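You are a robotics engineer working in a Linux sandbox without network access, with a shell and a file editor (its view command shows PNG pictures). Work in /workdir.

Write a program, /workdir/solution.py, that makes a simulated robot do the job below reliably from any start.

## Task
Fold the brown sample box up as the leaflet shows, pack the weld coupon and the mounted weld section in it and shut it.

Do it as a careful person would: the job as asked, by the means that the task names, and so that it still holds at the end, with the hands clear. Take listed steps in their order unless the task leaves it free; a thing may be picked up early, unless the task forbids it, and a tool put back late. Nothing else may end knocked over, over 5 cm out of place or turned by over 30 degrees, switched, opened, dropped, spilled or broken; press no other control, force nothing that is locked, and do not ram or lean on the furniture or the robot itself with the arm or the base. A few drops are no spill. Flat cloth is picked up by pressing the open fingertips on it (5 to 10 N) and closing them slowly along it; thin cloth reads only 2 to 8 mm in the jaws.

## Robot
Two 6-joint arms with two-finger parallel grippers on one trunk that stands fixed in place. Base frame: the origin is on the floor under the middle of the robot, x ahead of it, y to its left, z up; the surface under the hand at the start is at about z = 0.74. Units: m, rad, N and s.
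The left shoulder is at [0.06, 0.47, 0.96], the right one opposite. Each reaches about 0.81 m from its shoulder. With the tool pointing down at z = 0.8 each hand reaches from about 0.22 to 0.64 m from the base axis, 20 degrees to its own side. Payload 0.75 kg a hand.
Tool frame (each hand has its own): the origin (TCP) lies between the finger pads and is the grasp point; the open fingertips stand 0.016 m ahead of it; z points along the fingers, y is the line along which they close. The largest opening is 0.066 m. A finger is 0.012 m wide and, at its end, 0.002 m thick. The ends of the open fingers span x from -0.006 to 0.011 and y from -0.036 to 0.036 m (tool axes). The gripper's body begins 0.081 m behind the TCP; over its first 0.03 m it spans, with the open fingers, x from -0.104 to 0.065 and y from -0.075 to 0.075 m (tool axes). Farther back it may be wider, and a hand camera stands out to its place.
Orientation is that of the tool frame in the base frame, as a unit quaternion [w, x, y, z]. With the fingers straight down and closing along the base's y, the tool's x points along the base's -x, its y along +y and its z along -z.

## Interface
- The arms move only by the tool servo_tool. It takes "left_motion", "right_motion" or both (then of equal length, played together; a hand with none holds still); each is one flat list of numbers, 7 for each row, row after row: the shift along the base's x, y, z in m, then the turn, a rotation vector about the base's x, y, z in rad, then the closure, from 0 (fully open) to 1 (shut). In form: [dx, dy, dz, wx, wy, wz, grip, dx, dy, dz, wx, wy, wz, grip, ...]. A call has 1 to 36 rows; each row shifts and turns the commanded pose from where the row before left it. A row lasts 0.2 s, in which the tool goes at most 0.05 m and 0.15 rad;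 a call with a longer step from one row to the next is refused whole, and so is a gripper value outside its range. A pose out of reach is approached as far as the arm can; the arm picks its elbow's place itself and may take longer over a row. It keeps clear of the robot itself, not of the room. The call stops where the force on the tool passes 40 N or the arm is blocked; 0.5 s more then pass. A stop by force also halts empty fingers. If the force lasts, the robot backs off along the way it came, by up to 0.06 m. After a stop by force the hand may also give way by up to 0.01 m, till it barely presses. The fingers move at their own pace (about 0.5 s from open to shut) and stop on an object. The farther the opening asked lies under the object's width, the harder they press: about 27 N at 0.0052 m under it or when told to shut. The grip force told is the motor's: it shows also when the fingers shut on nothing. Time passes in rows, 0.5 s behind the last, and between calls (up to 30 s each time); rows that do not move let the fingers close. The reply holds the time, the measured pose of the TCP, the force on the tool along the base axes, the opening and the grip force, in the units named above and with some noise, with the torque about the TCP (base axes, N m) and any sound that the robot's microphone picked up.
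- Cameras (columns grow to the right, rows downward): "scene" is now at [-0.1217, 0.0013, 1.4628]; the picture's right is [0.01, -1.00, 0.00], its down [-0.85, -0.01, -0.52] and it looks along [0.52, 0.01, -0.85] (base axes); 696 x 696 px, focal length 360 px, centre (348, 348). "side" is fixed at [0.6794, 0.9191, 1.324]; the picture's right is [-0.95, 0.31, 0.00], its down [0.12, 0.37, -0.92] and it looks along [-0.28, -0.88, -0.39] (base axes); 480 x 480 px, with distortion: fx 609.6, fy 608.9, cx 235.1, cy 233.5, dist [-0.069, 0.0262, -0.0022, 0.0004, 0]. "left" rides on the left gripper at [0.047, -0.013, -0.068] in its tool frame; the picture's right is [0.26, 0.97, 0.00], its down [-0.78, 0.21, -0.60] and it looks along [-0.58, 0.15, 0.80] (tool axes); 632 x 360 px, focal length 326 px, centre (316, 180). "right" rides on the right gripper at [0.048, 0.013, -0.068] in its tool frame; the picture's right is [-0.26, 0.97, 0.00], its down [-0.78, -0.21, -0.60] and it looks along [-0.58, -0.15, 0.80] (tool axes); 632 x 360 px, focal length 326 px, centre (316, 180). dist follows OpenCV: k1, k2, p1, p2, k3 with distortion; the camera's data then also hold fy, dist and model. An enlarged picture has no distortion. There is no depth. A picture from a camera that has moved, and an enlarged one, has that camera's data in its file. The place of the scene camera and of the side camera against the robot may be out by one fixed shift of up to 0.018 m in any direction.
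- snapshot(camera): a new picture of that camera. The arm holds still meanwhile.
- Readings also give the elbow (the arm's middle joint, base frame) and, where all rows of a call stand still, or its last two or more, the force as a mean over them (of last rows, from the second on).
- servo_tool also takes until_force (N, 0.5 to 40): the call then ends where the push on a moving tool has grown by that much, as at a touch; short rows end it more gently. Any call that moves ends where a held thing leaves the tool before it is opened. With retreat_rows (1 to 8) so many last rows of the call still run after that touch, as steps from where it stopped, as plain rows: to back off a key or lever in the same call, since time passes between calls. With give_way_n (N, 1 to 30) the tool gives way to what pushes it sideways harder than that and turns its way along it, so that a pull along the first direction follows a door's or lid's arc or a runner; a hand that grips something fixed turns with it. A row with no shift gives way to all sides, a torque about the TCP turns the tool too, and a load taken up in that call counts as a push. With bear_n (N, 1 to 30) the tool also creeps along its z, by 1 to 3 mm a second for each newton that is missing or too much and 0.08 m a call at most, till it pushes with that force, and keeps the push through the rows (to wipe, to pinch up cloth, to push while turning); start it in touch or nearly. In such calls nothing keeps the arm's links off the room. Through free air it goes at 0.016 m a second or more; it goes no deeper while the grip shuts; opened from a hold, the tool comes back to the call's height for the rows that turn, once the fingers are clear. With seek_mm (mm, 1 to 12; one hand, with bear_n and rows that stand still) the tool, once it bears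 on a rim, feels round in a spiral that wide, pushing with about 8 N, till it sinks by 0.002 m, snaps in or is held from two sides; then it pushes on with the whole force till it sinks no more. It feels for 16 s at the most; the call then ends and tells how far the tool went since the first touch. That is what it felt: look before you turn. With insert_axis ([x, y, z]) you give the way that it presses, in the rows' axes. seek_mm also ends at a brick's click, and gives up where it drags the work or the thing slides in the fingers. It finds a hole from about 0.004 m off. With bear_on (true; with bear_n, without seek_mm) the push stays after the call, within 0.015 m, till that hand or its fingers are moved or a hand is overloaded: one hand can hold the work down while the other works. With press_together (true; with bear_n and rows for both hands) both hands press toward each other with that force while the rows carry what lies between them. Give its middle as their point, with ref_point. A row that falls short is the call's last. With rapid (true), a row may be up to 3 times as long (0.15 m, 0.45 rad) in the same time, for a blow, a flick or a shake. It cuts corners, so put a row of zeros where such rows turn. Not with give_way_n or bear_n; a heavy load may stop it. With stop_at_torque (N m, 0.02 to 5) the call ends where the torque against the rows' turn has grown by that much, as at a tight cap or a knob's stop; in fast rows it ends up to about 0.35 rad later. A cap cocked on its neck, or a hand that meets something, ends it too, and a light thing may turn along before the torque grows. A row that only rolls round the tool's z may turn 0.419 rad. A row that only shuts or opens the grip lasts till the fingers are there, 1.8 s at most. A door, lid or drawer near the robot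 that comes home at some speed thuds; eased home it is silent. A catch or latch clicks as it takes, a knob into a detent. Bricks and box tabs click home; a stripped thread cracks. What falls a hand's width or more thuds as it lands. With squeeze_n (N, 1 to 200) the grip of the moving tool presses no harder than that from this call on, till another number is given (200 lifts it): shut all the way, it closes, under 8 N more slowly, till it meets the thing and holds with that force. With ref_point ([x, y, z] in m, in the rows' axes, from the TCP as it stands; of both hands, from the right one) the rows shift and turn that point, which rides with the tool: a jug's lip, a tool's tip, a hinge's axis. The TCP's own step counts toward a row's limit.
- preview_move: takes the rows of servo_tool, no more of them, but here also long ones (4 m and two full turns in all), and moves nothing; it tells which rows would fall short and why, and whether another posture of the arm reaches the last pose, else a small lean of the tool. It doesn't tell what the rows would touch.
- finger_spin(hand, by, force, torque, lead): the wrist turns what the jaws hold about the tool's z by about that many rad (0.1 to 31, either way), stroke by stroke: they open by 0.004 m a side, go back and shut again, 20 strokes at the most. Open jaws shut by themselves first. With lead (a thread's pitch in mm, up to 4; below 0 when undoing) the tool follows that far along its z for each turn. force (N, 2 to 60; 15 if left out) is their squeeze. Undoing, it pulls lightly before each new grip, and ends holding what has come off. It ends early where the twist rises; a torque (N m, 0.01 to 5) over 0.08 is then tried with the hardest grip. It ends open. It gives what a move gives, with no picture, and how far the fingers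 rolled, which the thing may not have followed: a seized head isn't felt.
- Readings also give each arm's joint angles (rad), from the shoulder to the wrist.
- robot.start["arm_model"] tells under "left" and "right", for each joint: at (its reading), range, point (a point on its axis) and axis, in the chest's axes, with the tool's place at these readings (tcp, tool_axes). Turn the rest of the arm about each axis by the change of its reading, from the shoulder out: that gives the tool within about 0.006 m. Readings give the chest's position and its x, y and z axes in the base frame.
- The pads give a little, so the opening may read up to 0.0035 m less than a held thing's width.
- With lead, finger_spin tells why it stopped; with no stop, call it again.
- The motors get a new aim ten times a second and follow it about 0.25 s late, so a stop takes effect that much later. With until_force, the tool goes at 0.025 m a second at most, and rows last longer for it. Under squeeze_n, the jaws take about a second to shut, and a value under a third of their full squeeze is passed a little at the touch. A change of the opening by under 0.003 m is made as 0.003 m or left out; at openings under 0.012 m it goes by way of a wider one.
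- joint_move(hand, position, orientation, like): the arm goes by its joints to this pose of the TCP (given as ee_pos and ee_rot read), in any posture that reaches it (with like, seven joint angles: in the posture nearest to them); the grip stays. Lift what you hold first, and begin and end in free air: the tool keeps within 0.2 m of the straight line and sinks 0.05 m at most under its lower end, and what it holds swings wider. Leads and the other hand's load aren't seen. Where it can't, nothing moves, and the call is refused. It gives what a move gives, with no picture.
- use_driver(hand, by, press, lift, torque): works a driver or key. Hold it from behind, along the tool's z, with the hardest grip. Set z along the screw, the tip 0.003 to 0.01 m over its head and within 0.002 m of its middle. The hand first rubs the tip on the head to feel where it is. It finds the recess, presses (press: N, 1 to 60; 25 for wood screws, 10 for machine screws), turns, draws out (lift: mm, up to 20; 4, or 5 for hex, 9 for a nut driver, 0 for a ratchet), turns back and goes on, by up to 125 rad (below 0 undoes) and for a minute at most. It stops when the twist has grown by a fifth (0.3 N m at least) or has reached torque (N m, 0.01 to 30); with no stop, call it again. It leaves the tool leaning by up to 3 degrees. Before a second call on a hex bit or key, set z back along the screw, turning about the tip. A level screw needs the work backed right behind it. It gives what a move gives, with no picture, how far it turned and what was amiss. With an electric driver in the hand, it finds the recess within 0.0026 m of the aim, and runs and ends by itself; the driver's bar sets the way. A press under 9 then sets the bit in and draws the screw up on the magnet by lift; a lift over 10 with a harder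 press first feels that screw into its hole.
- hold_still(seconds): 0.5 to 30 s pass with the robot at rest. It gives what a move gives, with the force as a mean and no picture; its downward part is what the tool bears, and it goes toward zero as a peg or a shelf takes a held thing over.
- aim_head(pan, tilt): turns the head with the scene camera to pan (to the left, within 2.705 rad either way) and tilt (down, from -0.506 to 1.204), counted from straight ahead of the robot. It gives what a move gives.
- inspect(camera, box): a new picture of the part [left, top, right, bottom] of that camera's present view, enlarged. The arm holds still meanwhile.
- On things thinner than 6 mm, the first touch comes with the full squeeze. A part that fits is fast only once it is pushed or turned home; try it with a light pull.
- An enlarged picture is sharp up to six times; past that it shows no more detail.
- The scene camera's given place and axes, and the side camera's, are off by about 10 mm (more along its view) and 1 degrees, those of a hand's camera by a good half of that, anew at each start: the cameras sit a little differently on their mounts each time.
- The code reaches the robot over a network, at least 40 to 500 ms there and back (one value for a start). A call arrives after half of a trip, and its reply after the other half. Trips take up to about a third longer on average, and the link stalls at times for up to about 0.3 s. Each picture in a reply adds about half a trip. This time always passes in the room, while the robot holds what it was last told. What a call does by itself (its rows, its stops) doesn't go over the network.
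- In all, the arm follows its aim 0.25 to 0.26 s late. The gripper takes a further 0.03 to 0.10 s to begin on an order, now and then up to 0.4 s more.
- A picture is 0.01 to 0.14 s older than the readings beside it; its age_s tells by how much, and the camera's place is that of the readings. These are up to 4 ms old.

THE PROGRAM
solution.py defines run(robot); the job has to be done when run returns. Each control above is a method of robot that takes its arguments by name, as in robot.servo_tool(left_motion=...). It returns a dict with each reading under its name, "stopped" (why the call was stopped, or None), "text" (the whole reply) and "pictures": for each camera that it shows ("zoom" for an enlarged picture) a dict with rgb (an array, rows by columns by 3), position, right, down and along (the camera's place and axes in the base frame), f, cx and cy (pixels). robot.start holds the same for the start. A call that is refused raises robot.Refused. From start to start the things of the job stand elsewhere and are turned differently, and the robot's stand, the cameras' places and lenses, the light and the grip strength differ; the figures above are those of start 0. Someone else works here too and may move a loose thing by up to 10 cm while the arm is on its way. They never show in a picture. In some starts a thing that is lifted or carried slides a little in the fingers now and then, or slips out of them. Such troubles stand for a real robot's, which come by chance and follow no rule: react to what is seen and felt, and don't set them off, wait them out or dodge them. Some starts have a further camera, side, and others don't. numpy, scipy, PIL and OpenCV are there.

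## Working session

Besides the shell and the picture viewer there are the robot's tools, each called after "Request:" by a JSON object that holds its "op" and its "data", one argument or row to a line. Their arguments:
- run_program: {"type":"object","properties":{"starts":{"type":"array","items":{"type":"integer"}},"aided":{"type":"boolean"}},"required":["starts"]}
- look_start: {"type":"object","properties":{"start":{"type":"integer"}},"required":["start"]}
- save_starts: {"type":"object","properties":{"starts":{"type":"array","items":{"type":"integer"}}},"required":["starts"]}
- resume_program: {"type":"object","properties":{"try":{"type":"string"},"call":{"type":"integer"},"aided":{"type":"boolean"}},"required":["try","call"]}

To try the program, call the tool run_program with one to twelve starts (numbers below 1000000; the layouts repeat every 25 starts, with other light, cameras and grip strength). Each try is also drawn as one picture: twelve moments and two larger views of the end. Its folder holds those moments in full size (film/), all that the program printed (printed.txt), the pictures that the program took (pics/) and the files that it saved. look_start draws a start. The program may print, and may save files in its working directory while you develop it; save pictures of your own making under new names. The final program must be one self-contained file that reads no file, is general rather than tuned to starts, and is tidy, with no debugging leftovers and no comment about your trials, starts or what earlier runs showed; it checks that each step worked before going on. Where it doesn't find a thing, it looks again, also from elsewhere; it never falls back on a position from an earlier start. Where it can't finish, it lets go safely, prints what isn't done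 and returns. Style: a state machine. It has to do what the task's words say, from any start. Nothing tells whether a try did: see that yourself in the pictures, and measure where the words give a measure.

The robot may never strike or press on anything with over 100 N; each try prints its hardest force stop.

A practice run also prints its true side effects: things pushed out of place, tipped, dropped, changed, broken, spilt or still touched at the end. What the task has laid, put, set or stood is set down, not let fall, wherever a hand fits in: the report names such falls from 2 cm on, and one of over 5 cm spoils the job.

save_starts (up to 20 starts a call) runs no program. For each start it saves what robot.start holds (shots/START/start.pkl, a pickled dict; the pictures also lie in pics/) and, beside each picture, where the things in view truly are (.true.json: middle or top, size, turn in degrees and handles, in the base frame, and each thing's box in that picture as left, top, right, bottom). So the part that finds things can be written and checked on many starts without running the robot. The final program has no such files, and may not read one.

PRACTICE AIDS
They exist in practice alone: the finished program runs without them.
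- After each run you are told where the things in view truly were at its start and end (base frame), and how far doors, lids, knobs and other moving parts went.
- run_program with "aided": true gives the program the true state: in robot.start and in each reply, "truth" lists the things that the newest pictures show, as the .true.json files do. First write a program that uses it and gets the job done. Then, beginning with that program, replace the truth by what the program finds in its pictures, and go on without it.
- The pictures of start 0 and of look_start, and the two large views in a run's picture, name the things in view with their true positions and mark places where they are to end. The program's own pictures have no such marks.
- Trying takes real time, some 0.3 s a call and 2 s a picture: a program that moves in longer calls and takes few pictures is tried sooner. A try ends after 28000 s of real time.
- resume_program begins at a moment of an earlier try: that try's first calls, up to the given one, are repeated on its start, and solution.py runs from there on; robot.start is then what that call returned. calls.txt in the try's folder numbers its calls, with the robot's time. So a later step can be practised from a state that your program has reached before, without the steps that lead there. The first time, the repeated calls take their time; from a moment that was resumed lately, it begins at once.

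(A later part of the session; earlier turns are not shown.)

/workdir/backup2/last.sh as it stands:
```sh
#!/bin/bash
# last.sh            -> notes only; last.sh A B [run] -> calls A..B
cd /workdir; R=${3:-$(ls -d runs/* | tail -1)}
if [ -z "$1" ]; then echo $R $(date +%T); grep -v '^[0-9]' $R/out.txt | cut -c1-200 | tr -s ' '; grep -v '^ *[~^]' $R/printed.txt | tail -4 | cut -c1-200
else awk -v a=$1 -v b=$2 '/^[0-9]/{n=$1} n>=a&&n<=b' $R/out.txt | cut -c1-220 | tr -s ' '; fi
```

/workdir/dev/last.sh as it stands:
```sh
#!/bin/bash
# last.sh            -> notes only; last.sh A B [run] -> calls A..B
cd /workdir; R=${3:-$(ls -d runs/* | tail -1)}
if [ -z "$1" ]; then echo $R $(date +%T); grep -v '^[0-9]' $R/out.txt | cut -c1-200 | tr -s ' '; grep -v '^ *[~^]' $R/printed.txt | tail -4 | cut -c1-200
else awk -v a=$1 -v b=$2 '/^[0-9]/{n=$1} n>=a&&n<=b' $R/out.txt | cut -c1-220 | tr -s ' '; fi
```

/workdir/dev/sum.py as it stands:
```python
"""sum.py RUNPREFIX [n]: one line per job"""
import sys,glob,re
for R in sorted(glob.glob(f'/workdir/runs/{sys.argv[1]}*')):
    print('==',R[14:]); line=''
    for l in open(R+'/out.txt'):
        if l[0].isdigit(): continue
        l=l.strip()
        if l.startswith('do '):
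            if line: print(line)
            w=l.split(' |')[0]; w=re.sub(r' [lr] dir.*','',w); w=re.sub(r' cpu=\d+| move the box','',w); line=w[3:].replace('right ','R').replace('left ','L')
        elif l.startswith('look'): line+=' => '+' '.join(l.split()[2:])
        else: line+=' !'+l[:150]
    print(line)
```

Request:
{"op": "run_program", "data": {
  "starts": [15,17,22,5],
  "aided": true
}}

```text
start 15: the program ran to its end; ended at 1252 s after 675 calls; force stops 0; side effects: none; picture: runs/053_start15/film.png
truly, at the start (base frame, m): brown sample box middle [0.339, -0.08, 0.741], turned -36.0 degrees; weld coupon middle [0.518, 0.421, 0.749], turned 169.0 degrees; brown sample box inside top [0.34, -0.078, 0.743], turned -36.0 degrees; mounted weld section middle [0.35, 0.33, 0.749], turned 161.0 degrees; brown sample box left side middle [0.245, -0.012, 0.741], turned to 0.0 degrees (shut 90.0, open 0.0); brown sample box left lid wing middle [0.376, 0.152, 0.741], turned to 0.0 degrees (shut 90.0, open 0.0); brown sample box lid flap middle [0.516, 0.165, 0.741], turned to 0.0 degrees (shut 90.0, open 0.0); brown sample box left back ear middle [0.307, 0.073, 0.741], turned to 0.0 degrees (shut 90.0, open 0.0); brown sample box left front ear middle [0.182, -0.099, 0.741], turned to -0.0 degrees (shut 90.0, open 0.0); brown sample box back wall middle [0.401, 0.006, 0.741], turned to -0.0 degrees (shut 90.0, open 0.0); brown sample box front wall middle [0.276, -0.165, 0.741], turned to -0.0 degrees (shut 90.0, open 0.0); brown sample box wall top middle [0.26, -0.187, 0.741], turned to -0.0 degrees (shut 90.0, open 0.0); brown sample box lid middle [0.46, 0.087, 0.741], turned to 0.0 degrees (shut 90.0, open 0.0); brown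 sample box inner wall middle [0.245, -0.209, 0.741], turned to 0.0 degrees (shut 90.0, open 0.0); brown sample box right side middle [0.432, -0.148, 0.741], turned to 0.0 degrees (shut 90.0, open 0.0); brown sample box right back ear middle [0.494, -0.062, 0.741], turned to 0.0 degrees (shut 90.0, open 0.0)
truly, at the end (base frame, m): brown sample box middle [0.42, -0.017, 0.741], turned 15.0 degrees; weld coupon middle [0.382, 0.007, 0.752], turned -165.0 degrees; brown sample box inside top [0.42, -0.015, 0.743], turned 15.0 degrees; mounted weld section middle [0.456, 0.025, 0.752], turned 14.0 degrees; brown sample box left front ear middle [0.38, -0.108, 0.766], turned to 89.6 degrees (shut 90.0, open 0.0); brown sample box wall top middle [0.441, -0.092, 0.789], turned to 94.6 degrees (shut 90.0, open 0.0)
truly, parts that move: brown sample box left side turns from 90 (shut) to 0 (open) degrees: 0 at the start, 0 to 155.7 on the way, 89.6 at the end; brown sample box left lid wing turns from 90 (shut) to 0 (open) degrees: 0 at the start, 0 to 155.8 on the way, 91.8 at the end; brown sample box lid flap turns from 90 (shut) to 0 (open) degrees: 0 at the start, 0 to 139 on the way, 85.1 at the end; brown sample box left back ear turns from 90 (shut) to 0 (open) degrees: 0 at the start, -61.7 to 148.1 on the way, 89.4 at the end; brown sample box left front ear turns from 90 (shut) to 0 (open) degrees: -0 at the start, -61.7 to 151.3 on the way, 89.6 at the end; brown sample box back wall turns from 90 (shut) to 0 (open) degrees: -0 at the start, -2.5 to 90.5 on the way, 87.5 at the end; brown sample box front wall turns from 90 (shut) to 0 (open) degrees: -0 at the start, -0 to 90.6 on the way, 89.4 at the end; brown sample box wall top turns from 90 (shut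) to 0 (open) degrees: -0 at the start, -0 to 98.4 on the way, 94.6 at the end

start 17: the program ran to its end; ended at 1620 s after 748 calls; force stops 1, the hardest at 43 N; side effects: none; picture: runs/053_start17/film.png
truly, at the start (base frame, m): brown sample box middle [0.345, -0.15, 0.741], turned 157.0 degrees; weld coupon middle [0.627, 0.124, 0.749], turned 97.0 degrees; brown sample box inside top [0.345, -0.152, 0.743], turned 157.0 degrees; mounted weld section middle [0.623, -0.09, 0.749], turned -150.0 degrees; brown sample box left back ear middle [0.411, -0.292, 0.741], turned to 0.0 degrees (shut 90.0, open 0.0); brown sample box back wall middle [0.305, -0.248, 0.741], turned to -0.0 degrees (shut 90.0, open 0.0); brown sample box left side middle [0.452, -0.195, 0.741], turned to 0.0 degrees (shut 90.0, open 0.0); brown sample box left lid wing middle [0.362, -0.384, 0.741], turned to 0.0 degrees (shut 90.0, open 0.0); brown sample box lid middle [0.266, -0.34, 0.741], turned to 0.0 degrees (shut 90.0, open 0.0); brown sample box left front ear middle [0.493, -0.095, 0.741], turned to -0.0 degrees (shut 90.0, open 0.0); brown sample box front wall middle [0.386, -0.052, 0.741], turned to -0.0 degrees (shut 90.0, open 0.0); brown sample box right back ear middle [0.198, -0.203, 0.741], turned to 0.0 degrees (shut 90.0, open 0.0); brown sample box right side middle [0.238, -0.106, 0.741], turned to 0.0 degrees (shut 90.0, open 0.0); brown sample box wall top middle [0.396, -0.027, 0.741], turned to -0.0 degrees (shut 90.0, open 0.0); sample box leaflet middle [0.65, -0.361, 0.873], turned -114.0 degrees; brown sample box right lid wing middle [0.167, -0.303, 0.741], turned to 0.0 degrees (shut 90.0, open 0.0)
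truly, at the end (base frame, m): brown sample box middle [0.346, -0.127, 0.741], turned -8.0 degrees; weld coupon middle [0.389, -0.09, 0.752], turned 166.0 degrees; brown sample box inside top [0.346, -0.125, 0.743], turned -8.0 degrees; mounted weld section middle [0.309, -0.089, 0.752], turned -8.0 degrees; brown sample box wall top middle [0.334, -0.205, 0.789], turned to 91.9 degrees (shut 90.0, open 0.0); brown sample box front wall middle [0.334, -0.208, 0.766], turned to 89.4 degrees (shut 90.0, open 0.0); brown sample box left front ear middle [0.272, -0.195, 0.766], turned to 89.6 degrees (shut 90.0, open 0.0); brown sample box inner wall middle [0.335, -0.201, 0.766], turned to 87.3 degrees (shut 90.0, open 0.0); brown sample box lid flap middle [0.335, -0.196, 0.763], turned to 84.8 degrees (shut 90.0, open 0.0); brown sample box right front ear middle [0.396, -0.214, 0.766], turned to 89.6 degrees (shut 90.0, open 0.0); brown sample box lid middle [0.347, -0.12, 0.786], turned to 94.9 degrees (shut 90.0, open 0.0); brown sample box left side middle [0.255, -0.114, 0.766], turned to 89.6 degrees (shut 90.0, open 0.0); brown sample box left lid wing middle [0.262, -0.11, 0.768], turned to 95.1 degrees (shut 90.0, open 0.0); brown sample box right side middle [0.436, -0.14, 0.766], turned to 89.6 degrees (shut 90.0, open 0.0); brown sample box right lid wing middle [0.432, -0.135, 0.768], turned to 90.6 degrees (shut 90.0, open 0.0); sample box leaflet middle [0.672, -0.377, 0.873], turned -116.0 degrees
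truly, parts that move: brown sample box left back ear turns from 90 (shut) to 0 (open) degrees: 0 at the start, -33.8 to 144.2 on the way, 89.4 at the end; brown sample box back wall turns from 90 (shut) to 0 (open) degrees: -0 at the start, -2.6 to 90.5 on the way, 87.5 at the end; brown sample box left side turns from 90 (shut) to 0 (open) degrees: 0 at the start, 0 to 147.9 on the way, 89.6 at the end; brown sample box left lid wing turns from 90 (shut) to 0 (open) degrees: 0 at the start, 0 to 161.7 on the way, 95.1 at the end; brown sample box lid turns from 90 (shut) to 0 (open) degrees: 0 at the start, 0 to 94.9 on the way, 94.9 at the end; brown sample box left front ear turns from 90 (shut) to 0 (open) degrees: -0 at the start, -33.8 to 153.5 on the way, 89.6 at the end; brown sample box front wall turns from 90 (shut) to 0 (open) degrees: -0 at the start, -0 to 90.8 on the way, 89.4 at the end; brown sample box right back ear turns from 90 (shut) to 0 (open) degrees: 0 at the start, -21.2 to 148.5 on the way, 89.4 at the end

start 22: the program ran to its end; ended at 1750 s after 753 calls; force stops 2, the hardest at 47 N; side effects: none; picture: runs/053_start22/film.png
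truly, at the start (base frame, m): brown sample box middle [0.308, 0.005, 0.741], turned 160.0 degrees; weld coupon middle [0.266, 0.298, 0.749], turned -58.0 degrees; brown sample box inside top [0.307, 0.004, 0.743], turned 160.0 degrees; mounted weld section middle [0.561, 0.234, 0.749], turned -172.0 degrees; brown sample box back wall middle [0.271, -0.094, 0.741], turned to -0.0 degrees (shut 90.0, open 0.0); brown sample box right side middle [0.2, 0.046, 0.741], turned to 0.0 degrees (shut 90.0, open 0.0); brown sample box left side middle [0.416, -0.035, 0.741], turned to 0.0 degrees (shut 90.0, open 0.0); brown sample box left back ear middle [0.379, -0.133, 0.741], turned to 0.0 degrees (shut 90.0, open 0.0); brown sample box front wall middle [0.345, 0.105, 0.741], turned to -0.0 degrees (shut 90.0, open 0.0); brown sample box wall top middle [0.355, 0.13, 0.741], turned to -0.0 degrees (shut 90.0, open 0.0); brown sample box lid middle [0.236, -0.188, 0.741], turned to -0.0 degrees (shut 90.0, open 0.0); brown sample box right front ear middle [0.237, 0.146, 0.741], turned to -0.0 degrees (shut 90.0, open 0.0); brown sample box left front ear middle [0.454, 0.066, 0.741], turned to -0.0 degrees (shut 90.0, open 0.0); brown sample box inner wall middle [0.364, 0.155, 0.741], turned to -0.0 degrees (shut 90.0, open 0.0); brown sample box left lid wing middle [0.334, -0.228, 0.741], turned to 0.0 degrees (shut 90.0, open 0.0); brown sample box lid flap middle [0.202, -0.278, 0.741], turned to 0.0 degrees (shut 90.0, open 0.0)
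truly, at the end (base frame, m): brown sample box middle [0.355, -0.006, 0.741], turned -15.0 degrees; weld coupon middle [0.343, 0.02, 0.752], turned 15.0 degrees; brown sample box inside top [0.356, -0.004, 0.743], turned -15.0 degrees; mounted weld section middle [0.413, 0.016, 0.752], turned -135.0 degrees; brown sample box wall top middle [0.335, -0.082, 0.789], turned to 91.8 degrees (shut 90.0, open 0.0); brown sample box front wall middle [0.334, -0.085, 0.766], turned to 89.4 degrees (shut 90.0, open 0.0); brown sample box left back ear middle [0.314, 0.087, 0.766], turned to 89.4 degrees (shut 90.0, open 0.0); brown sample box right front ear middle [0.395, -0.098, 0.766], turned to 89.6 degrees (shut 90.0, open 0.0); brown sample box inner wall middle [0.336, -0.078, 0.766], turned to 87.4 degrees (shut 90.0, open 0.0); brown sample box lid flap middle [0.337, -0.074, 0.763], turned to 84.8 degrees (shut 90.0, open 0.0); brown sample box left front ear middle [0.275, -0.065, 0.766], turned to 89.6 degrees (shut 90.0, open 0.0)
truly, parts that move: brown sample box back wall turns from 90 (shut) to 0 (open) degrees: -0 at the start, -2.6 to 90.5 on the way, 87.6 at the end; brown sample box right side turns from 90 (shut) to 0 (open) degrees: 0 at the start, 0 to 147.8 on the way, 89.7 at the end; brown sample box left side turns from 90 (shut) to 0 (open) degrees: 0 at the start, 0 to 143.8 on the way, 89.2 at the end; brown sample box left back ear turns from 90 (shut) to 0 (open) degrees: 0 at the start, -21.3 to 145.5 on the way, 89.4 at the end; brown sample box front wall turns from 90 (shut) to 0 (open) degrees: -0 at the start, -0 to 91.1 on the way, 89.4 at the end; brown sample box wall top turns from 90 (shut) to 0 (open) degrees: -0 at the start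, -0.1 to 98.3 on the way, 91.8 at the end; brown sample box lid turns from 90 (shut) to 0 (open) degrees: -0 at the start, -0 to 94.9 on the way, 94.9 at the end; brown sample box right front ear turns from 90 (shut) to 0 (open) degrees: -0 at the start, -33.2 to 155.3 on the way, 89.6 at the end

start 5: the program ran to its end; ended at 1305 s after 670 calls; force stops 0; side effects: none; picture: runs/053_start5/film.png
truly, at the start (base frame, m): brown sample box middle [0.414, 0.003, 0.741], turned 164.0 degrees; weld coupon middle [0.464, 0.272, 0.749], turned -8.0 degrees; brown sample box inside top [0.414, 0.001, 0.743], turned 164.0 degrees; mounted weld section middle [0.318, 0.209, 0.749], turned -73.0 degrees; brown sample box back wall middle [0.386, -0.099, 0.741], turned to -0.0 degrees (shut 90.0, open 0.0); brown sample box right back ear middle [0.275, -0.068, 0.741], turned to 0.0 degrees (shut 90.0, open 0.0); brown sample box right side middle [0.303, 0.034, 0.741], turned to 0.0 degrees (shut 90.0, open 0.0); brown sample box right front ear middle [0.331, 0.137, 0.741], turned to -0.0 degrees (shut 90.0, open 0.0); brown sample box inner wall middle [0.457, 0.157, 0.741], turned to 0.0 degrees (shut 90.0, open 0.0); brown sample box wall top middle [0.45, 0.131, 0.741], turned to -0.0 degrees (shut 90.0, open 0.0); brown sample box lid middle [0.359, -0.196, 0.741], turned to 0.0 degrees (shut 90.0, open 0.0); brown sample box right lid wing middle [0.256, -0.171, 0.741], turned to 0.0 degrees (shut 90.0, open 0.0); brown sample box front wall middle [0.442, 0.105, 0.741], turned to -0.0 degrees (shut 90.0, open 0.0); brown sample box left back ear middle [0.497, -0.129, 0.741], turned to 0.0 degrees (shut 90.0, open 0.0); brown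 sample box left side middle [0.526, -0.028, 0.741], turned to 0.0 degrees (shut 90.0, open 0.0); brown sample box left lid wing middle [0.46, -0.227, 0.741], turned to 0.0 degrees (shut 90.0, open 0.0)
truly, at the end (base frame, m): brown sample box middle [0.37, -0.017, 0.741], turned -23.0 degrees; weld coupon middle [0.362, 0.009, 0.752], turned 7.0 degrees; brown sample box inside top [0.37, -0.016, 0.743], turned -23.0 degrees; mounted weld section middle [0.429, 0.008, 0.752], turned -80.0 degrees; brown sample box wall top middle [0.339, -0.089, 0.789], turned to 91.0 degrees (shut 90.0, open 0.0); brown sample box right front ear middle [0.396, -0.114, 0.766], turned to 89.6 degrees (shut 90.0, open 0.0); brown sample box front wall middle [0.337, -0.092, 0.766], turned to 89.4 degrees (shut 90.0, open 0.0); brown sample box inner wall middle [0.34, -0.086, 0.766], turned to 88.1 degrees (shut 90.0, open 0.0); brown sample box left back ear middle [0.341, 0.08, 0.766], turned to 89.4 degrees (shut 90.0, open 0.0); brown sample box lid flap middle [0.342, -0.082, 0.763], turned to 84.8 degrees (shut 90.0, open 0.0); brown sample box left front ear middle [0.281, -0.065, 0.766], turned to 89.6 degrees (shut 90.0, open 0.0)
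truly, parts that move: brown sample box back wall turns from 90 (shut) to 0 (open) degrees: -0 at the start, -2.5 to 90.5 on the way, 87.6 at the end; brown sample box right back ear turns from 90 (shut) to 0 (open) degrees: 0 at the start, -26.3 to 148.4 on the way, 89.4 at the end; brown sample box right side turns from 90 (shut) to 0 (open) degrees: 0 at the start, 0 to 145.5 on the way, 89.7 at the end; brown sample box right front ear turns from 90 (shut) to 0 (open) degrees: -0 at the start, -26.3 to 157.5 on the way, 89.6 at the end; brown sample box inner wall turns from 90 (shut) to 0 (open) degrees: 0 at the start, 0 to 109.8 on the way, 88.1 at the end; brown sample box wall top turns from 90 (shut) to 0 (open) degrees: -0 at the start, -0.1 to 98.4 on the way, 91 at the end; brown sample box lid turns from 90 (shut) to 0 (open) degrees: 0 at the start, 0 to 95 on the way, 94.9 at the end; brown sample box right lid wing turns from 90 (shut) to 0 (open) degrees: 0 at the start, 0 to 161.6 on the way, 94.2 at the end
```

```bash
cd /workdir/dev; python3 sum.py 053 | cut -c1-200 | sed -e 's/t=[0-9]* //' -e 's/box=//'
```

```text
== 053_start15
 !calibrated 65 (344,-78,324) (339,-80,324) [[-1.0, 0.0, 0.24]] [[[0.66, 0.28], [0.67, -0.14]]] => (339,-80,-36.0,0) !item mounted weld section (355,332,161) 0 !item weld coupon (523,423,169) 0
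69 RaiseLid lid 0.5 (344,-78,324)  => fl=1.2 lid=22.4
98 Drag 1.3 (344,-78,325) ->(384,-78,325) => (379,-78,-38.0,0)
113 FoldOver Rside 1.0 (384,-75,322)  => Ls=1.4 lid=19.8 Rs=87.1 Rbe=-13.3 Rfe=-13.4 (377,-75,-38.0,0)
149 Carry 0.0 (382,-73,322) ->(382,-73,222) => bw=-1.4 Rs=86.1 (378,-79,-138.0,0)
160 FoldOver Lside 1.1 (383,-77,222)  => Ls=91.8 Lbe=-31.2 Lfe=-31.1 bw=-0.0 (378,-80,-138.0,0)
200 FoldEar Lfront ear 1.7 (383,-78,222)  => Ls=87.1 Lfe=88.0 (381,-79,-139.0,0)
219 Carry 0.0 (386,-76,221) ->(486,-46,161) => (481,-50,161.0,0)
230 FoldEar Rfront ear 0.8 (486,-48,161)  => lid=20.8 Rfe=88.9 (480,-48,160.0,0)
251 FoldOver front wall 0.6 (485,-46,160)  => fw=45.6 wt=1.4 lid=19.6 iw=1.4 (476,-50,162.0,0)
288 RollFront inner wall 0.8 (481,-48,162)  => Ls=90.2 Lfe=89.6 fw=89.5 wt=78.5 iw=100.5 Rs=89.7 (477,-52,161.0,0)
315 FoldEar Lback ear 1.9 (482,-50,161)  => Ls=88.6 Lbe=86.1 lid=21.1 (478,-50,160.0,0)
336 Carry 0.6 (483,-48,160) ->(463,12,30) => bw=-1.1 (457,8,30.0,0)
346 Carry 0.0 (462,10,30) ->(423,72,10) => (420,70,10.0,0)
358 FoldEar Rback ear 0.5 (425,73,10)  => bw=-0.0 Rs=88.6 Rbe=85.0 Rfe=89.9 (420,67,10.0,0)
379 Carry 0.0 (425,69,10) ->(485,-21,40) => bw=-1.0 (480,-25,40.0,0)
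390 FoldOver Rwing 0.6 (485,-23,40)  => Lw=1.4 bw=-2.1 lid=18.9 Rw=98.1 (478,-26,39.0,0)
427 Carry 0.3 (483,-23,39) ->(543,7,89) => lid=19.9 (539,2,88.0,0)
440 FoldOver Lwing 0.9 (544,4,88)  => Lw=92.0 (535,0,87.0,0)
476 Carry 0.1 (540,3,87) ->(500,-177,17) => (496,-182,17.0,0)
488 FoldOver flap 1.0 (501,-180,17)  => fl=66.8 (495,-182,17.0,0)
522 Carry 0.0 (500,-180,17) ->(460,-120,37) => (456,-124,36.0,0)
533 CreaseBack back wall 2.8 (461,-122,36)  => bw=22.6 wt=79.5 lid=22.0 iw=99.5 (459,-123,36.0,0)
555 Carry 0.0 (464,-121,36) ->(444,-1,66) => (438,-1,66.0,0)
566 Transfer mounted weld section 0.2 (443,2,66)  => 
583 Transfer weld coupon 0.2 (443,1,66)  !weld coupon: stopped in row 4 (left hand): the held thing left the tool; the commanded pose is now the measured one =>  !item weld coupon (530,419,166)
597 Transfer weld coupon 0.2 (443,1,66)  => (439,-1,66.0,0) !item weld coupon (401,-14,246) 0 (400,-10,246)
617 Carry 0.0 (444,1,66) ->(424,1,16) => (420,-5,15.0,0) !item mounted weld section (460,38,14) 0 (434,54,65) !item weld coupon (386,20,196) 0 (401,-14,246)
631 Shut shut 0.0 (425,-3,16)  => Ls=89.6 fl=85.1 Lbe=89.4 bw=87.5 wt=94.6 lid=94.6 iw=84.5 Rs=89.8 Rbe=89.4 (420,-17,15.0,0) !item mounted weld section (461,27,14) 0 (460,38,14) !item weld
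== 053_start17
 !calibrated 65 (344,-153,157) (345,-150,157) [[-1.0, 0.0, 0.24], [-0.7, 0.71, 0.22], [0.71, 0.7, -0.74]] [[[0.66, -0.14], [0.47, -0.52]]] => (345,-150,157.0,0) !item mounted weld section (622,-96
69 Drag 2.4 (344,-153,157) ->(424,-3,177) => (440,-13,175.0,0)
84 RaiseLid lid 0.9 (440,-17,174)  => lid=21.7 fl=1.0 (438,-10,176.0,0)
114 Transfer mounted weld section 3.3 (438,-14,175)  => 
130 Drag 2.6 (438,-14,175) ->(478,-104,155) => (462,-81,166.0,0)
146 Drag 0.7 (461,-85,165) ->(478,-104,155) => (467,-87,163.0,0)
162 Drag 0.7 (466,-91,162) ->(478,-104,155) => (473,-90,161.0,0)
178 FoldOver Rside 2.2 (472,-94,160)  => Ls=1.4 lid=20.7 Rbe=-8.7 Rs=85.4 Rfe=-8.6 (477,-92,161.0,0)
215 Carry 1.0 (476,-97,161) ->(396,-217,321) => bw=-1.1 (399,-212,-38.0,0)
226 FoldOver Lside 2.9 (396,-215,321)  => Lbe=-16.8 bw=-0.0 Ls=88.1 Lfe=-16.7 (401,-212,-39.0,0)
264 Carry 0.0 (399,-216,320) ->(359,-156,340) => bw=-1.0 Rs=83.7 (361,-153,-19.0,0)
275 FoldEar Rfront ear 0.4 (359,-156,341)  => bw=-0.0 Rs=85.7 Rfe=90.0 (362,-155,-19.0,0)
293 Carry 0.1 (361,-158,341) ->(421,-128,21) => (421,-125,21.0,0)
304 FoldEar Lfront ear 0.8 (419,-129,21)  => Lfe=89.6 (419,-124,21.0,0)
322 Carry 0.0 (418,-128,20) ->(398,-68,350) => bw=-1.1 Ls=86.8 (397,-64,-9.0,0)
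333 FoldOver front wall 0.5 (397,-67,350)  => bw=-0.0 lid=19.4 fw=45.9 wt=1.4 iw=1.4 (398,-63,-10.0,0)
367 RollFront inner wall 0.2 (397,-67,350)  => Ls=89.7 lid=20.3 fw=89.5 Rs=88.8 wt=79.5 iw=99.5 (400,-64,-9.0,0)
395 Carry 0.7 (400,-67,351) ->(400,-67,181) => bw=-1.4 (401,-65,-179.0,0)
407 FoldEar Lback ear 0.5 (401,-68,181)  => Lbe=84.0 bw=-0.0 Ls=88.6 lid=21.5 (405,-64,180.0,0)
428 Carry 0.1 (405,-68,179) ->(485,-8,49) => bw=-1.2 (485,-4,50.0,0)
438 FoldEar Rback ear 1.6 (485,-9,49)  => bw=-0.0 Rbe=86.6 (481,-4,51.0,0)
456 Carry 0.2 (481,-8,51) ->(521,-8,121) => bw=-1.1 (522,-2,121.0,0)
467 FoldOver Lwing 0.6 (522,-7,121)  => bw=-2.1 Lw=95.8 lid=18.5 Rw=1.4 (520,0,122.0,0)
501 Carry 0.0 (520,-5,121) ->(480,25,141) => bw=-1.1 lid=19.6 (479,32,142.0,0)
511 FoldOver flap 1.0 (479,28,142)  => lid=18.7 fl=67.3 (476,34,144.0,0)
543 Carry 0.3 (476,30,143) ->(476,-210,43) => (478,-206,44.0,0)
554 FoldOver Rwing 0.9 (475,-210,44)  => Rw=91.0 (476,-206,45.0,0)
587 Carry 0.0 (474,-211,44) ->(474,-181,34) => lid=19.6 (476,-177,35.0,0)
598 CreaseBack back wall 3.1 (475,-181,35)  !back wall: stopped in row 11 (left hand): the force on the tool passed its limit at 43 N (the readings are from after the stop); the commanded pose 
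618 CreaseBack back wall 3.1 (475,-179,35)  => bw=22.3 lid=20.8 fl=64.4 (475,-169,36.0,0)
640 Transfer mounted weld section 0.1 (473,-174,35)  => 
659 Carry 0.0 (473,-173,35) ->(333,-113,325) => (337,-113,-34.0,0) !item mounted weld section (319,-66,325) 0 (420,-171,35)
671 Transfer weld coupon 4.0 (336,-116,326)  => bw=21.1 lid=23.3 fl=69.9 (328,-118,-29.0,0) !item mounted weld section (305,-72,331) 0 (319,-66,325)
692 Carry 0.0 (327,-121,331) ->(347,-121,351) => (347,-119,-9.0,0) !item mounted weld section (309,-83,351) 0 (305,-72,331) !item weld coupon (390,-86,165) 0 (380,-102,145)
705 Shut shut 0.0 (346,-122,351)  => Lbe=89.4 bw=87.5 Ls=89.6 lid=94.9 Rbe=89.4 wt=91.9 fl=84.8 iw=87.3 (346,-127,-8.0,0) !item mounted weld section (308,-91,351) 0 (309,-83,351) !item weld
== 053_start22
 !calibrated 64 (302,4,159) (308,5,159) [[-1.0, 0.0, 0.24], [0.0, 1.0, -0.58], [1.0, 0.02, -0.86]] [[[0.65, 0.16], [0.6, -0.26]]] => (308,5,160.0,0) !item mounted weld section (555,232,188) 0 !ite
68 Drag 1.2 (302,4,159) ->(342,4,189) => (339,-3,-173.0,0)
83 RaiseLid lid 0.2 (333,-5,187)  => lid=22.4 fl=1.2 (337,0,-173.0,0)
111 Transfer weld coupon 2.9 (331,-1,186)  !weld coupon: stopped in row 6 (left hand): the held thing left the tool; the commanded pose is now the measured one =>  !item weld coupon (286,294,316
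122 Transfer weld coupon 0.5 (331,-1,186)  => 
140 Transfer mounted weld section 0.7 (331,-1,186)  =>  !item mounted weld section (662,322,189) 0 (660,320,188)
160 Drag 0.4 (331,-1,186) ->(371,149,196) => (373,134,-165.0,0)
175 FoldOver Lside 2.1 (367,132,195)  => Rs=1.4 Ls=85.4 Lbe=-8.7 lid=19.6 Lfe=-8.8 (371,130,-165.0,0)
213 Carry 0.4 (365,128,195) ->(405,38,175) => bw=-1.1 (410,41,175.0,0)
223 Carry 1.0 (404,40,175) ->(464,-50,165) => Ls=84.1 (474,-47,164.0,0)
234 Carry 1.6 (468,-49,164) ->(468,-79,164) => Ls=81.6 (474,-75,164.0,0)
246 FoldOver Rside 2.8 (468,-76,164)  => bw=-0.0 Rs=88.0 Rfe=-16.3 Rbe=-16.3 (478,-76,164.0,0)
283 FoldEar Rfront ear 0.9 (472,-77,164)  => Rs=86.9 Rfe=91.0 (477,-73,163.0,0)
301 Carry 0.0 (471,-75,163) ->(391,45,193) => (395,47,-167.0,0)
311 FoldEar Lfront ear 0.4 (389,45,193)  => Ls=85.7 Lfe=91.6 (394,47,-166.0,0)
330 FoldOver front wall 0.5 (388,46,194)  => fw=45.1 wt=1.4 iw=1.4 (396,46,-167.0,0)
367 RollFront inner wall 0.2 (390,44,193)  => Rs=90.1 Ls=89.1 fw=89.6 wt=77.4 Rfe=89.6 Lfe=89.6 iw=101.5 (397,48,-168.0,0)
396 Carry 0.0 (392,46,192) ->(392,-44,172) => bw=-1.3 Rs=88.8 wt=78.4 iw=100.6 (401,-44,172.0,0)
407 FoldEar Lback ear 0.5 (395,-46,172)  => bw=-0.0 Lbe=85.1 wt=77.3 lid=20.6 iw=101.7 (402,-43,171.0,0)
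428 Carry 2.7 (397,-45,171) ->(377,45,321) => bw=-1.2 (381,44,-39.0,0)
440 Carry 0.0 (375,42,321) ->(397,45,1) => wt=78.3 iw=100.7 (403,45,1.0,0)
451 FoldEar Rback ear 0.5 (397,43,1)  => bw=-0.0 Rbe=86.3 (405,45,2.0,0)
469 Carry 0.0 (399,43,2) ->(459,-47,32) => (465,-47,32.0,0)
479 FoldOver Rwing 0.7 (459,-49,32)  => bw=-2.1 lid=18.3 Lw=1.4 Rw=98.9 (461,-49,31.0,0)
516 FoldOver flap 1.0 (455,-51,31)  !flap: stopped in row 2 (left hand): the force on the tool passed its limit at 47 N (the readings are from after the stop); the commanded pose is now t => bo
530 FoldOver flap 1.0 (453,-50,30)  !flap: stopped in row 3 (left hand): the force on the tool passed its limit at 44 N (the readings are from after the stop); the commanded pose is now t => bo
544 FoldOver flap 1.0 (453,-51,29)  => fl=63.1 (455,-52,28.0,0)
578 Carry 0.0 (449,-54,28) ->(329,-114,308) => bw=-1.2 lid=19.7 (333,-113,-52.0,0)
589 FoldOver Lwing 0.9 (327,-115,308)  => Lw=97.7 (341,-116,-50.0,0)
622 Carry 0.0 (335,-117,310) ->(335,-177,340) => (340,-176,-20.0,0)
633 CreaseBack back wall 2.9 (335,-177,340)  => bw=23.6 Rs=90.1 lid=22.1 (340,-176,-16.0,0)
657 Carry 0.0 (334,-178,344) ->(354,2,344) => Rs=88.8 (360,4,-16.0,0)
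667 Transfer mounted weld section 0.3 (354,3,345)  =>  !item mounted weld section (411,23,225) 0 (406,22,225)
688 Transfer weld coupon 0.0 (354,2,344)  =>  !item weld coupon (341,28,14) 0 (337,26,14)
709 Shut shut 0.1 (354,2,344)  => bw=87.6 Rs=89.7 Lbe=89.4 wt=91.8 lid=94.9 iw=87.4 fl=84.8 Rbe=89.4 (355,-6,-15.0,0) !item mounted weld section (407,14,225) 0 (411,23,225) !item weld coupo
== 053_start5
 !calibrated 65 (418,5,165) (414,3,164) [[-1.0, 0.0, 0.24], [0.0, 1.0, -0.54]] [[[0.72, 0.21], [0.65, -0.21]]] => (414,3,164.0,0) !item mounted weld section (321,211,287) 0 !item weld coupon (467,
69 RaiseLid lid 0.3 (418,5,165)  => lid=4.6 (413,4,165.0,0)
99 RaiseLid lid 0.2 (417,7,165)  => lid=23.4 fl=1.3 (412,5,165.0,0)
125 Drag 0.4 (416,8,165) ->(496,-82,165) => (492,-71,165.0,0)
141 FoldOver Rside 1.1 (497,-69,165)  => Rbe=-11.9 Rs=86.5 Rfe=-11.9 lid=21.1 Ls=1.4 (495,-72,164.0,0)
179 Carry 0.0 (499,-69,165) ->(379,-39,215) => (376,-40,-146.0,0)
190 FoldOver Lside 1.2 (380,-38,214)  => lid=20.0 Lbe=-9.9 Ls=85.7 Lfe=-9.9 (376,-40,-145.0,0)
229 FoldEar Lfront ear 0.8 (381,-38,215)  => Lfe=88.2 (378,-38,-145.0,0)
248 Carry 0.0 (382,-36,215) ->(442,-36,155) => Rs=85.1 (439,-38,156.0,0)
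258 FoldEar Rfront ear 0.7 (444,-36,156)  => Rs=86.8 Rfe=91.8 (437,-39,156.0,0)
277 FoldOver front wall 1.1 (441,-37,156)  => iw=1.4 wt=1.4 fw=43.8 (436,-40,156.0,0)
314 RollFront inner wall 0.6 (441,-38,156)  => Rs=88.7 Rfe=89.6 iw=102.3 wt=76.6 fw=89.6 Ls=88.6 Lfe=89.6 (437,-45,154.0,0)
345 FoldEar Lback ear 0.8 (441,-43,154)  => wt=77.5 lid=21.0 Lbe=88.1 (437,-45,153.0,0)
363 Carry 0.1 (441,-43,154) ->(461,-13,34) => bw=-1.2 iw=101.2 (458,-14,34.0,0)
375 FoldEar Rback ear 0.9 (462,-12,34)  => bw=-0.0 Rbe=86.4 (459,-14,34.0,0)
394 Carry 0.0 (463,-12,35) ->(543,-72,75) => bw=-1.2 (538,-74,75.0,0)
406 FoldOver Lwing 0.6 (542,-71,75)  => bw=-2.1 lid=19.1 Rw=1.4 Lw=95.8 (537,-73,74.0,0)
439 FoldOver Rwing 1.1 (541,-71,75)  => Rw=94.7
474 Carry 0.0 (542,-71,74) ->(502,-251,14) => (497,-254,15.0,0)
485 FoldOver flap 1.0 (502,-251,15)  => wt=78.4 fl=63.9 (497,-254,14.0,0)
519 Carry 0.0 (502,-251,15) ->(442,-161,15) => lid=20.4 (436,-163,15.0,0)
529 CreaseBack back wall 3.4 (441,-161,15)  => bw=21.4 (437,-159,16.0,0)
554 Carry 0.0 (441,-157,16) ->(401,23,316) => iw=100.2 lid=21.5 Lbe=87.1 (396,20,-44.0,0)
564 Transfer mounted weld section 0.2 (400,22,316)  =>  !item mounted weld section (458,13,256) 0 (455,15,256)
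583 Carry 0.0 (400,22,316) ->(380,-8,296) => Rbe=85.4 lid=22.8 (375,-9,-63.0,0) !item mounted weld section (439,-25,240) 0 (458,13,256)
595 Transfer weld coupon 0.0 (379,-7,297)  =>  !item weld coupon (389,21,327) 0 (385,22,327)
614 Carry 0.0 (379,-7,297) ->(379,-7,337) => (375,-8,-24.0,0) !item mounted weld section (438,18,280) 0 (439,-25,240) !item weld coupon (371,20,6) 0 (389,21,327)
627 Shut shut 0.1 (379,-6,337)  => bw=87.6 Rbe=89.4 Rs=89.7 iw=88.1 wt=91.0 lid=94.9 Lbe=89.4 fl=84.8 (370,-17,-23.0,0) !item mounted weld section (433,10,280) 0 (438,18,280) !item weld cou
```

View /workdir/runs/053_start22/film.png

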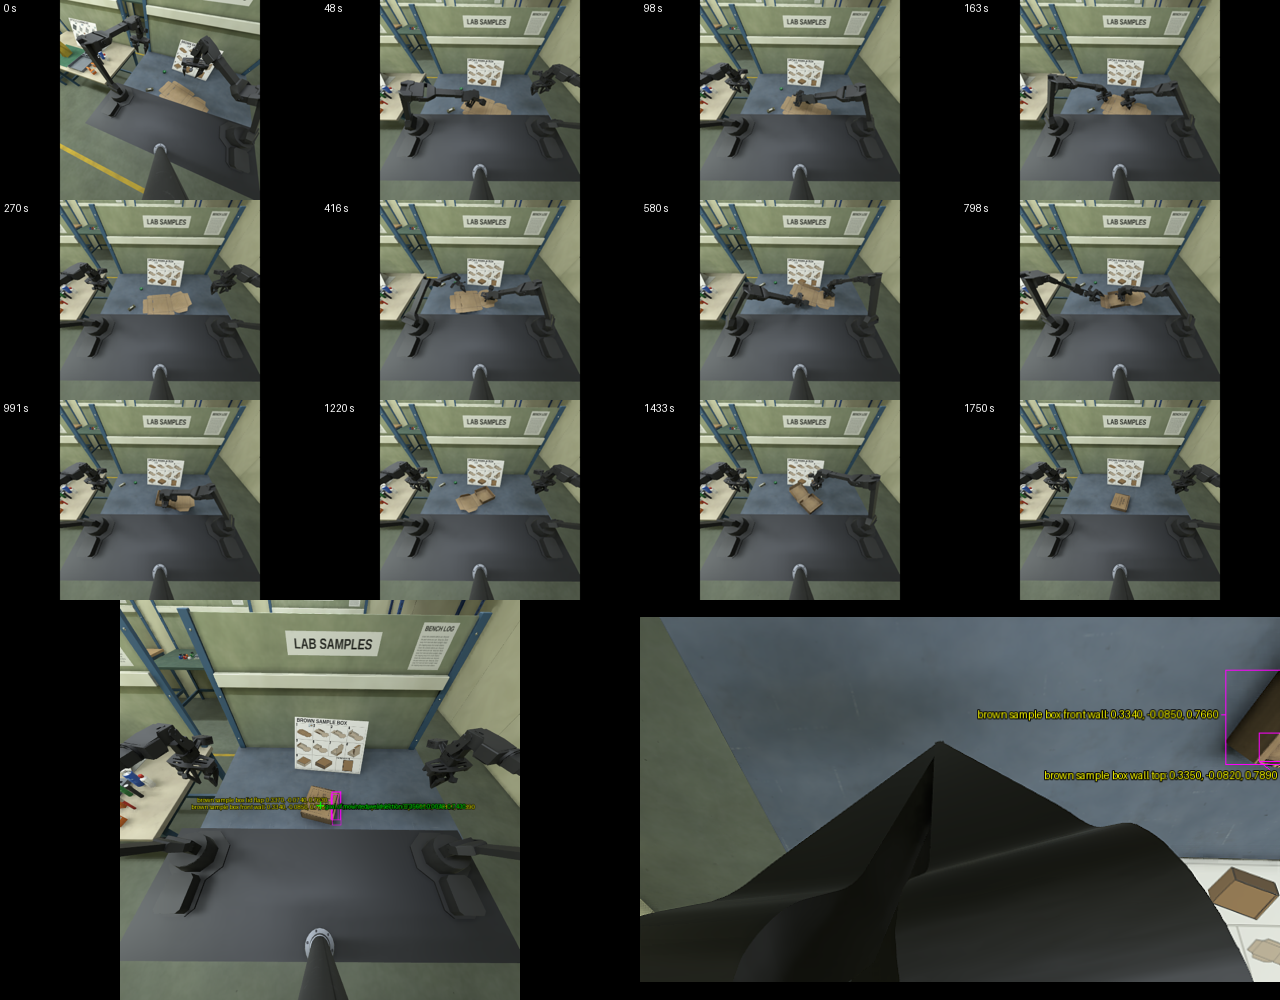

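```bash
cd /workdir/dev; cp -r /workdir/dev /workdir/backup3; ./last.sh 516 548 runs/053_start22 | cut -c1-170 | grep -v -E "travel|leave|home|give_up|let_go" | head -22; ./last.sh 598 612 runs/053_start17 | cut -c1-190 | grep -v -E "travel|leave|touch|home"; ./last.sh 671 690 runs/053_start17 | cut -c1-190 | grep -v -E "leave|home"
```

```text
519 perform r[-36 219 10] e[-1 -1 -1] F[-5 -5 2] lid=14.6 box=(460,-48,31.0,8) 
520 settle r[-34 220 11] e[1 0 0] F[-5 -4 2] box=(460,-48,30.0,8) 
521 touch l[29 338 2] e[0 3 1] F[-4 18 26] 
522 settle l[29 338 2] e[0 3 1] F[-5 22 28] 
523 touch l[29 338 2] e[0 4 7] F[-1 4 9] stopped in row 2 (left hand): the force on the tool passed its limit at 47 N (the readings are from after the stop); the commande
flap: stopped in row 2 (left hand): the force on the tool passed its limit at 47 N (the readings are from after the stop); the commanded pose is now the measured one
 look 530 box=(459,-49,30.0,0)
 do 530 t=1222 cpu=63 FoldOver flap 1.0 (453,-50,30) l dir-105 tilt42 q[-23 25 142 -113 35 60] | r dir30 tilt30 q[68 52 67 -8 32 100] |
533 perform r[-37 218 7] e[-2 -2 -4] F[-6 -5 3] lid=13.8 box=(459,-47,30.0,9) 
534 settle r[-35 220 9] e[0 0 -2] F[-6 -4 1] box=(458,-48,30.0,8) 
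535 touch l[30 335 2] e[0 1 2] F[-1 1 2] 
536 settle l[30 334 2] e[1 0 2] F[0 5 8] 
537 touch l[30 334 2] e[1 0 7] F[-1 3 8] stopped in row 3 (left hand): the force on the tool passed its limit at 44 N (the readings are from after the stop); the commande
flap: stopped in row 3 (left hand): the force on the tool passed its limit at 44 N (the readings are from after the stop); the commanded pose is now the measured one
 look 544 box=(459,-49,29.0,0)
 do 544 t=1251 cpu=64 FoldOver flap 1.0 (453,-51,29) l dir-105 tilt42 q[-22 25 141 -112 35 60] | r dir30 tilt30 q[68 52 67 -8 32 100] |
547 perform r[-35 222 10] e[0 1 -1] F[-5 -5 4] lid=14.6 box=(458,-48,29.0,8) 
548 settle r[-35 222 11] e[0 2 -1] F[-1 -1 2] 
602 settle l[14 117 10] e[-1 1 -1] F[0 7 3] 
606 press l[15 115 3] e[0 -1 0] F[0 -3 21] lid=19.8 
607 press l[15 115 3] e[0 -1 0] F[0 4 29] 
608 pinch r[-92 -19 25] e[0 1 -2] F[-3 2 2] w40 
609 settle r[-91 -20 25] e[1 0 -2] F[2 -1 -1] w40 
610 pinch r[-91 -20 23] e[1 0 -4] F[1 0 1] Ls=89.4 
611 perform r[-91 33 92] e[1 -12 -8] F[5 1 3] Lbe=85.9 bw=49.3 box=(460,-153,36.0,49) stopped in row 11 (left hand): the force on the tool passed its limit at 43 N (the readings are from aft
back wall: stopped in row 11 (left hand): the force on the tool passed its limit at 43 N (the readings are from after the stop); the commanded pose is now the measured one
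612 give_up r[-92 33 91] e[-1 0 0] F[3 1 -1] w40 | l[15 112 5] e[0 0 0] F[0 -2 0] Lbe=83.9 bw=9.4 box=(476,-175,36.0,6) 
672 travel l[107 358 109] e[-2 0 0] F[-7 -1 1] 
674 perform l[107 357 12] e[-2 -1 -1] F[-8 -1 2] 
675 settle l[110 359 13] e[1 0 1] F[-3 -1 1] 
676 perform l[111 359 11] e[2 1 3] F[-8 -2 2] w26 
677 ferry l[84 219 181] e[56 184 112] F[4 0 -2] w26 lid=24.4 fl=70.5 box=(328,-118,-29.0,0) 
678 ferry l[41 71 67] e[13 36 -1] F[-2 1 0] w26 bw=21.1 lid=23.3 
679 ferry l[28 37 67] e[0 2 -2] F[-3 1 0] w26 
680 settle l[27 37 66] e[-1 2 -3] F[-1 1 0] w26 
681 touch l[28 34 21] e[0 -1 2] F[0 0 1] w26 
682 settle l[27 37 15] e[-1 2 -4] F[-3 2 0] w26 
683 touch l[28 36 14] e[0 1 0] F[-6 4 2] w26 
684 touch l[30 35 14] e[2 0 3] F[-8 5 5] w26 
685 set_down l[31 34 14] e[3 -1 0] F[1 -1 0] w43 
686 let_go l[29 33 34] e[-2 -1 0] F[4 -3 -3] w43 
688 travel l[-309 406 280] e[52 3 6] F[4 1 2] w43 
689 travel l[-361 403 276] e[0 0 2] F[3 0 1] w43 
 look 691 bw=21.1 lid=23.3 fl=69.9 box=(328,-118,-29.0,0)
 item mounted weld section (305,-72,331) 0 (319,-66,325)
 do 692 t=1511 cpu=158 Carry move the box 0.0 (327,-121,331) ->(347,-121,351) r dir180 tilt1 q[41 36 91 2 53 -21] |
```

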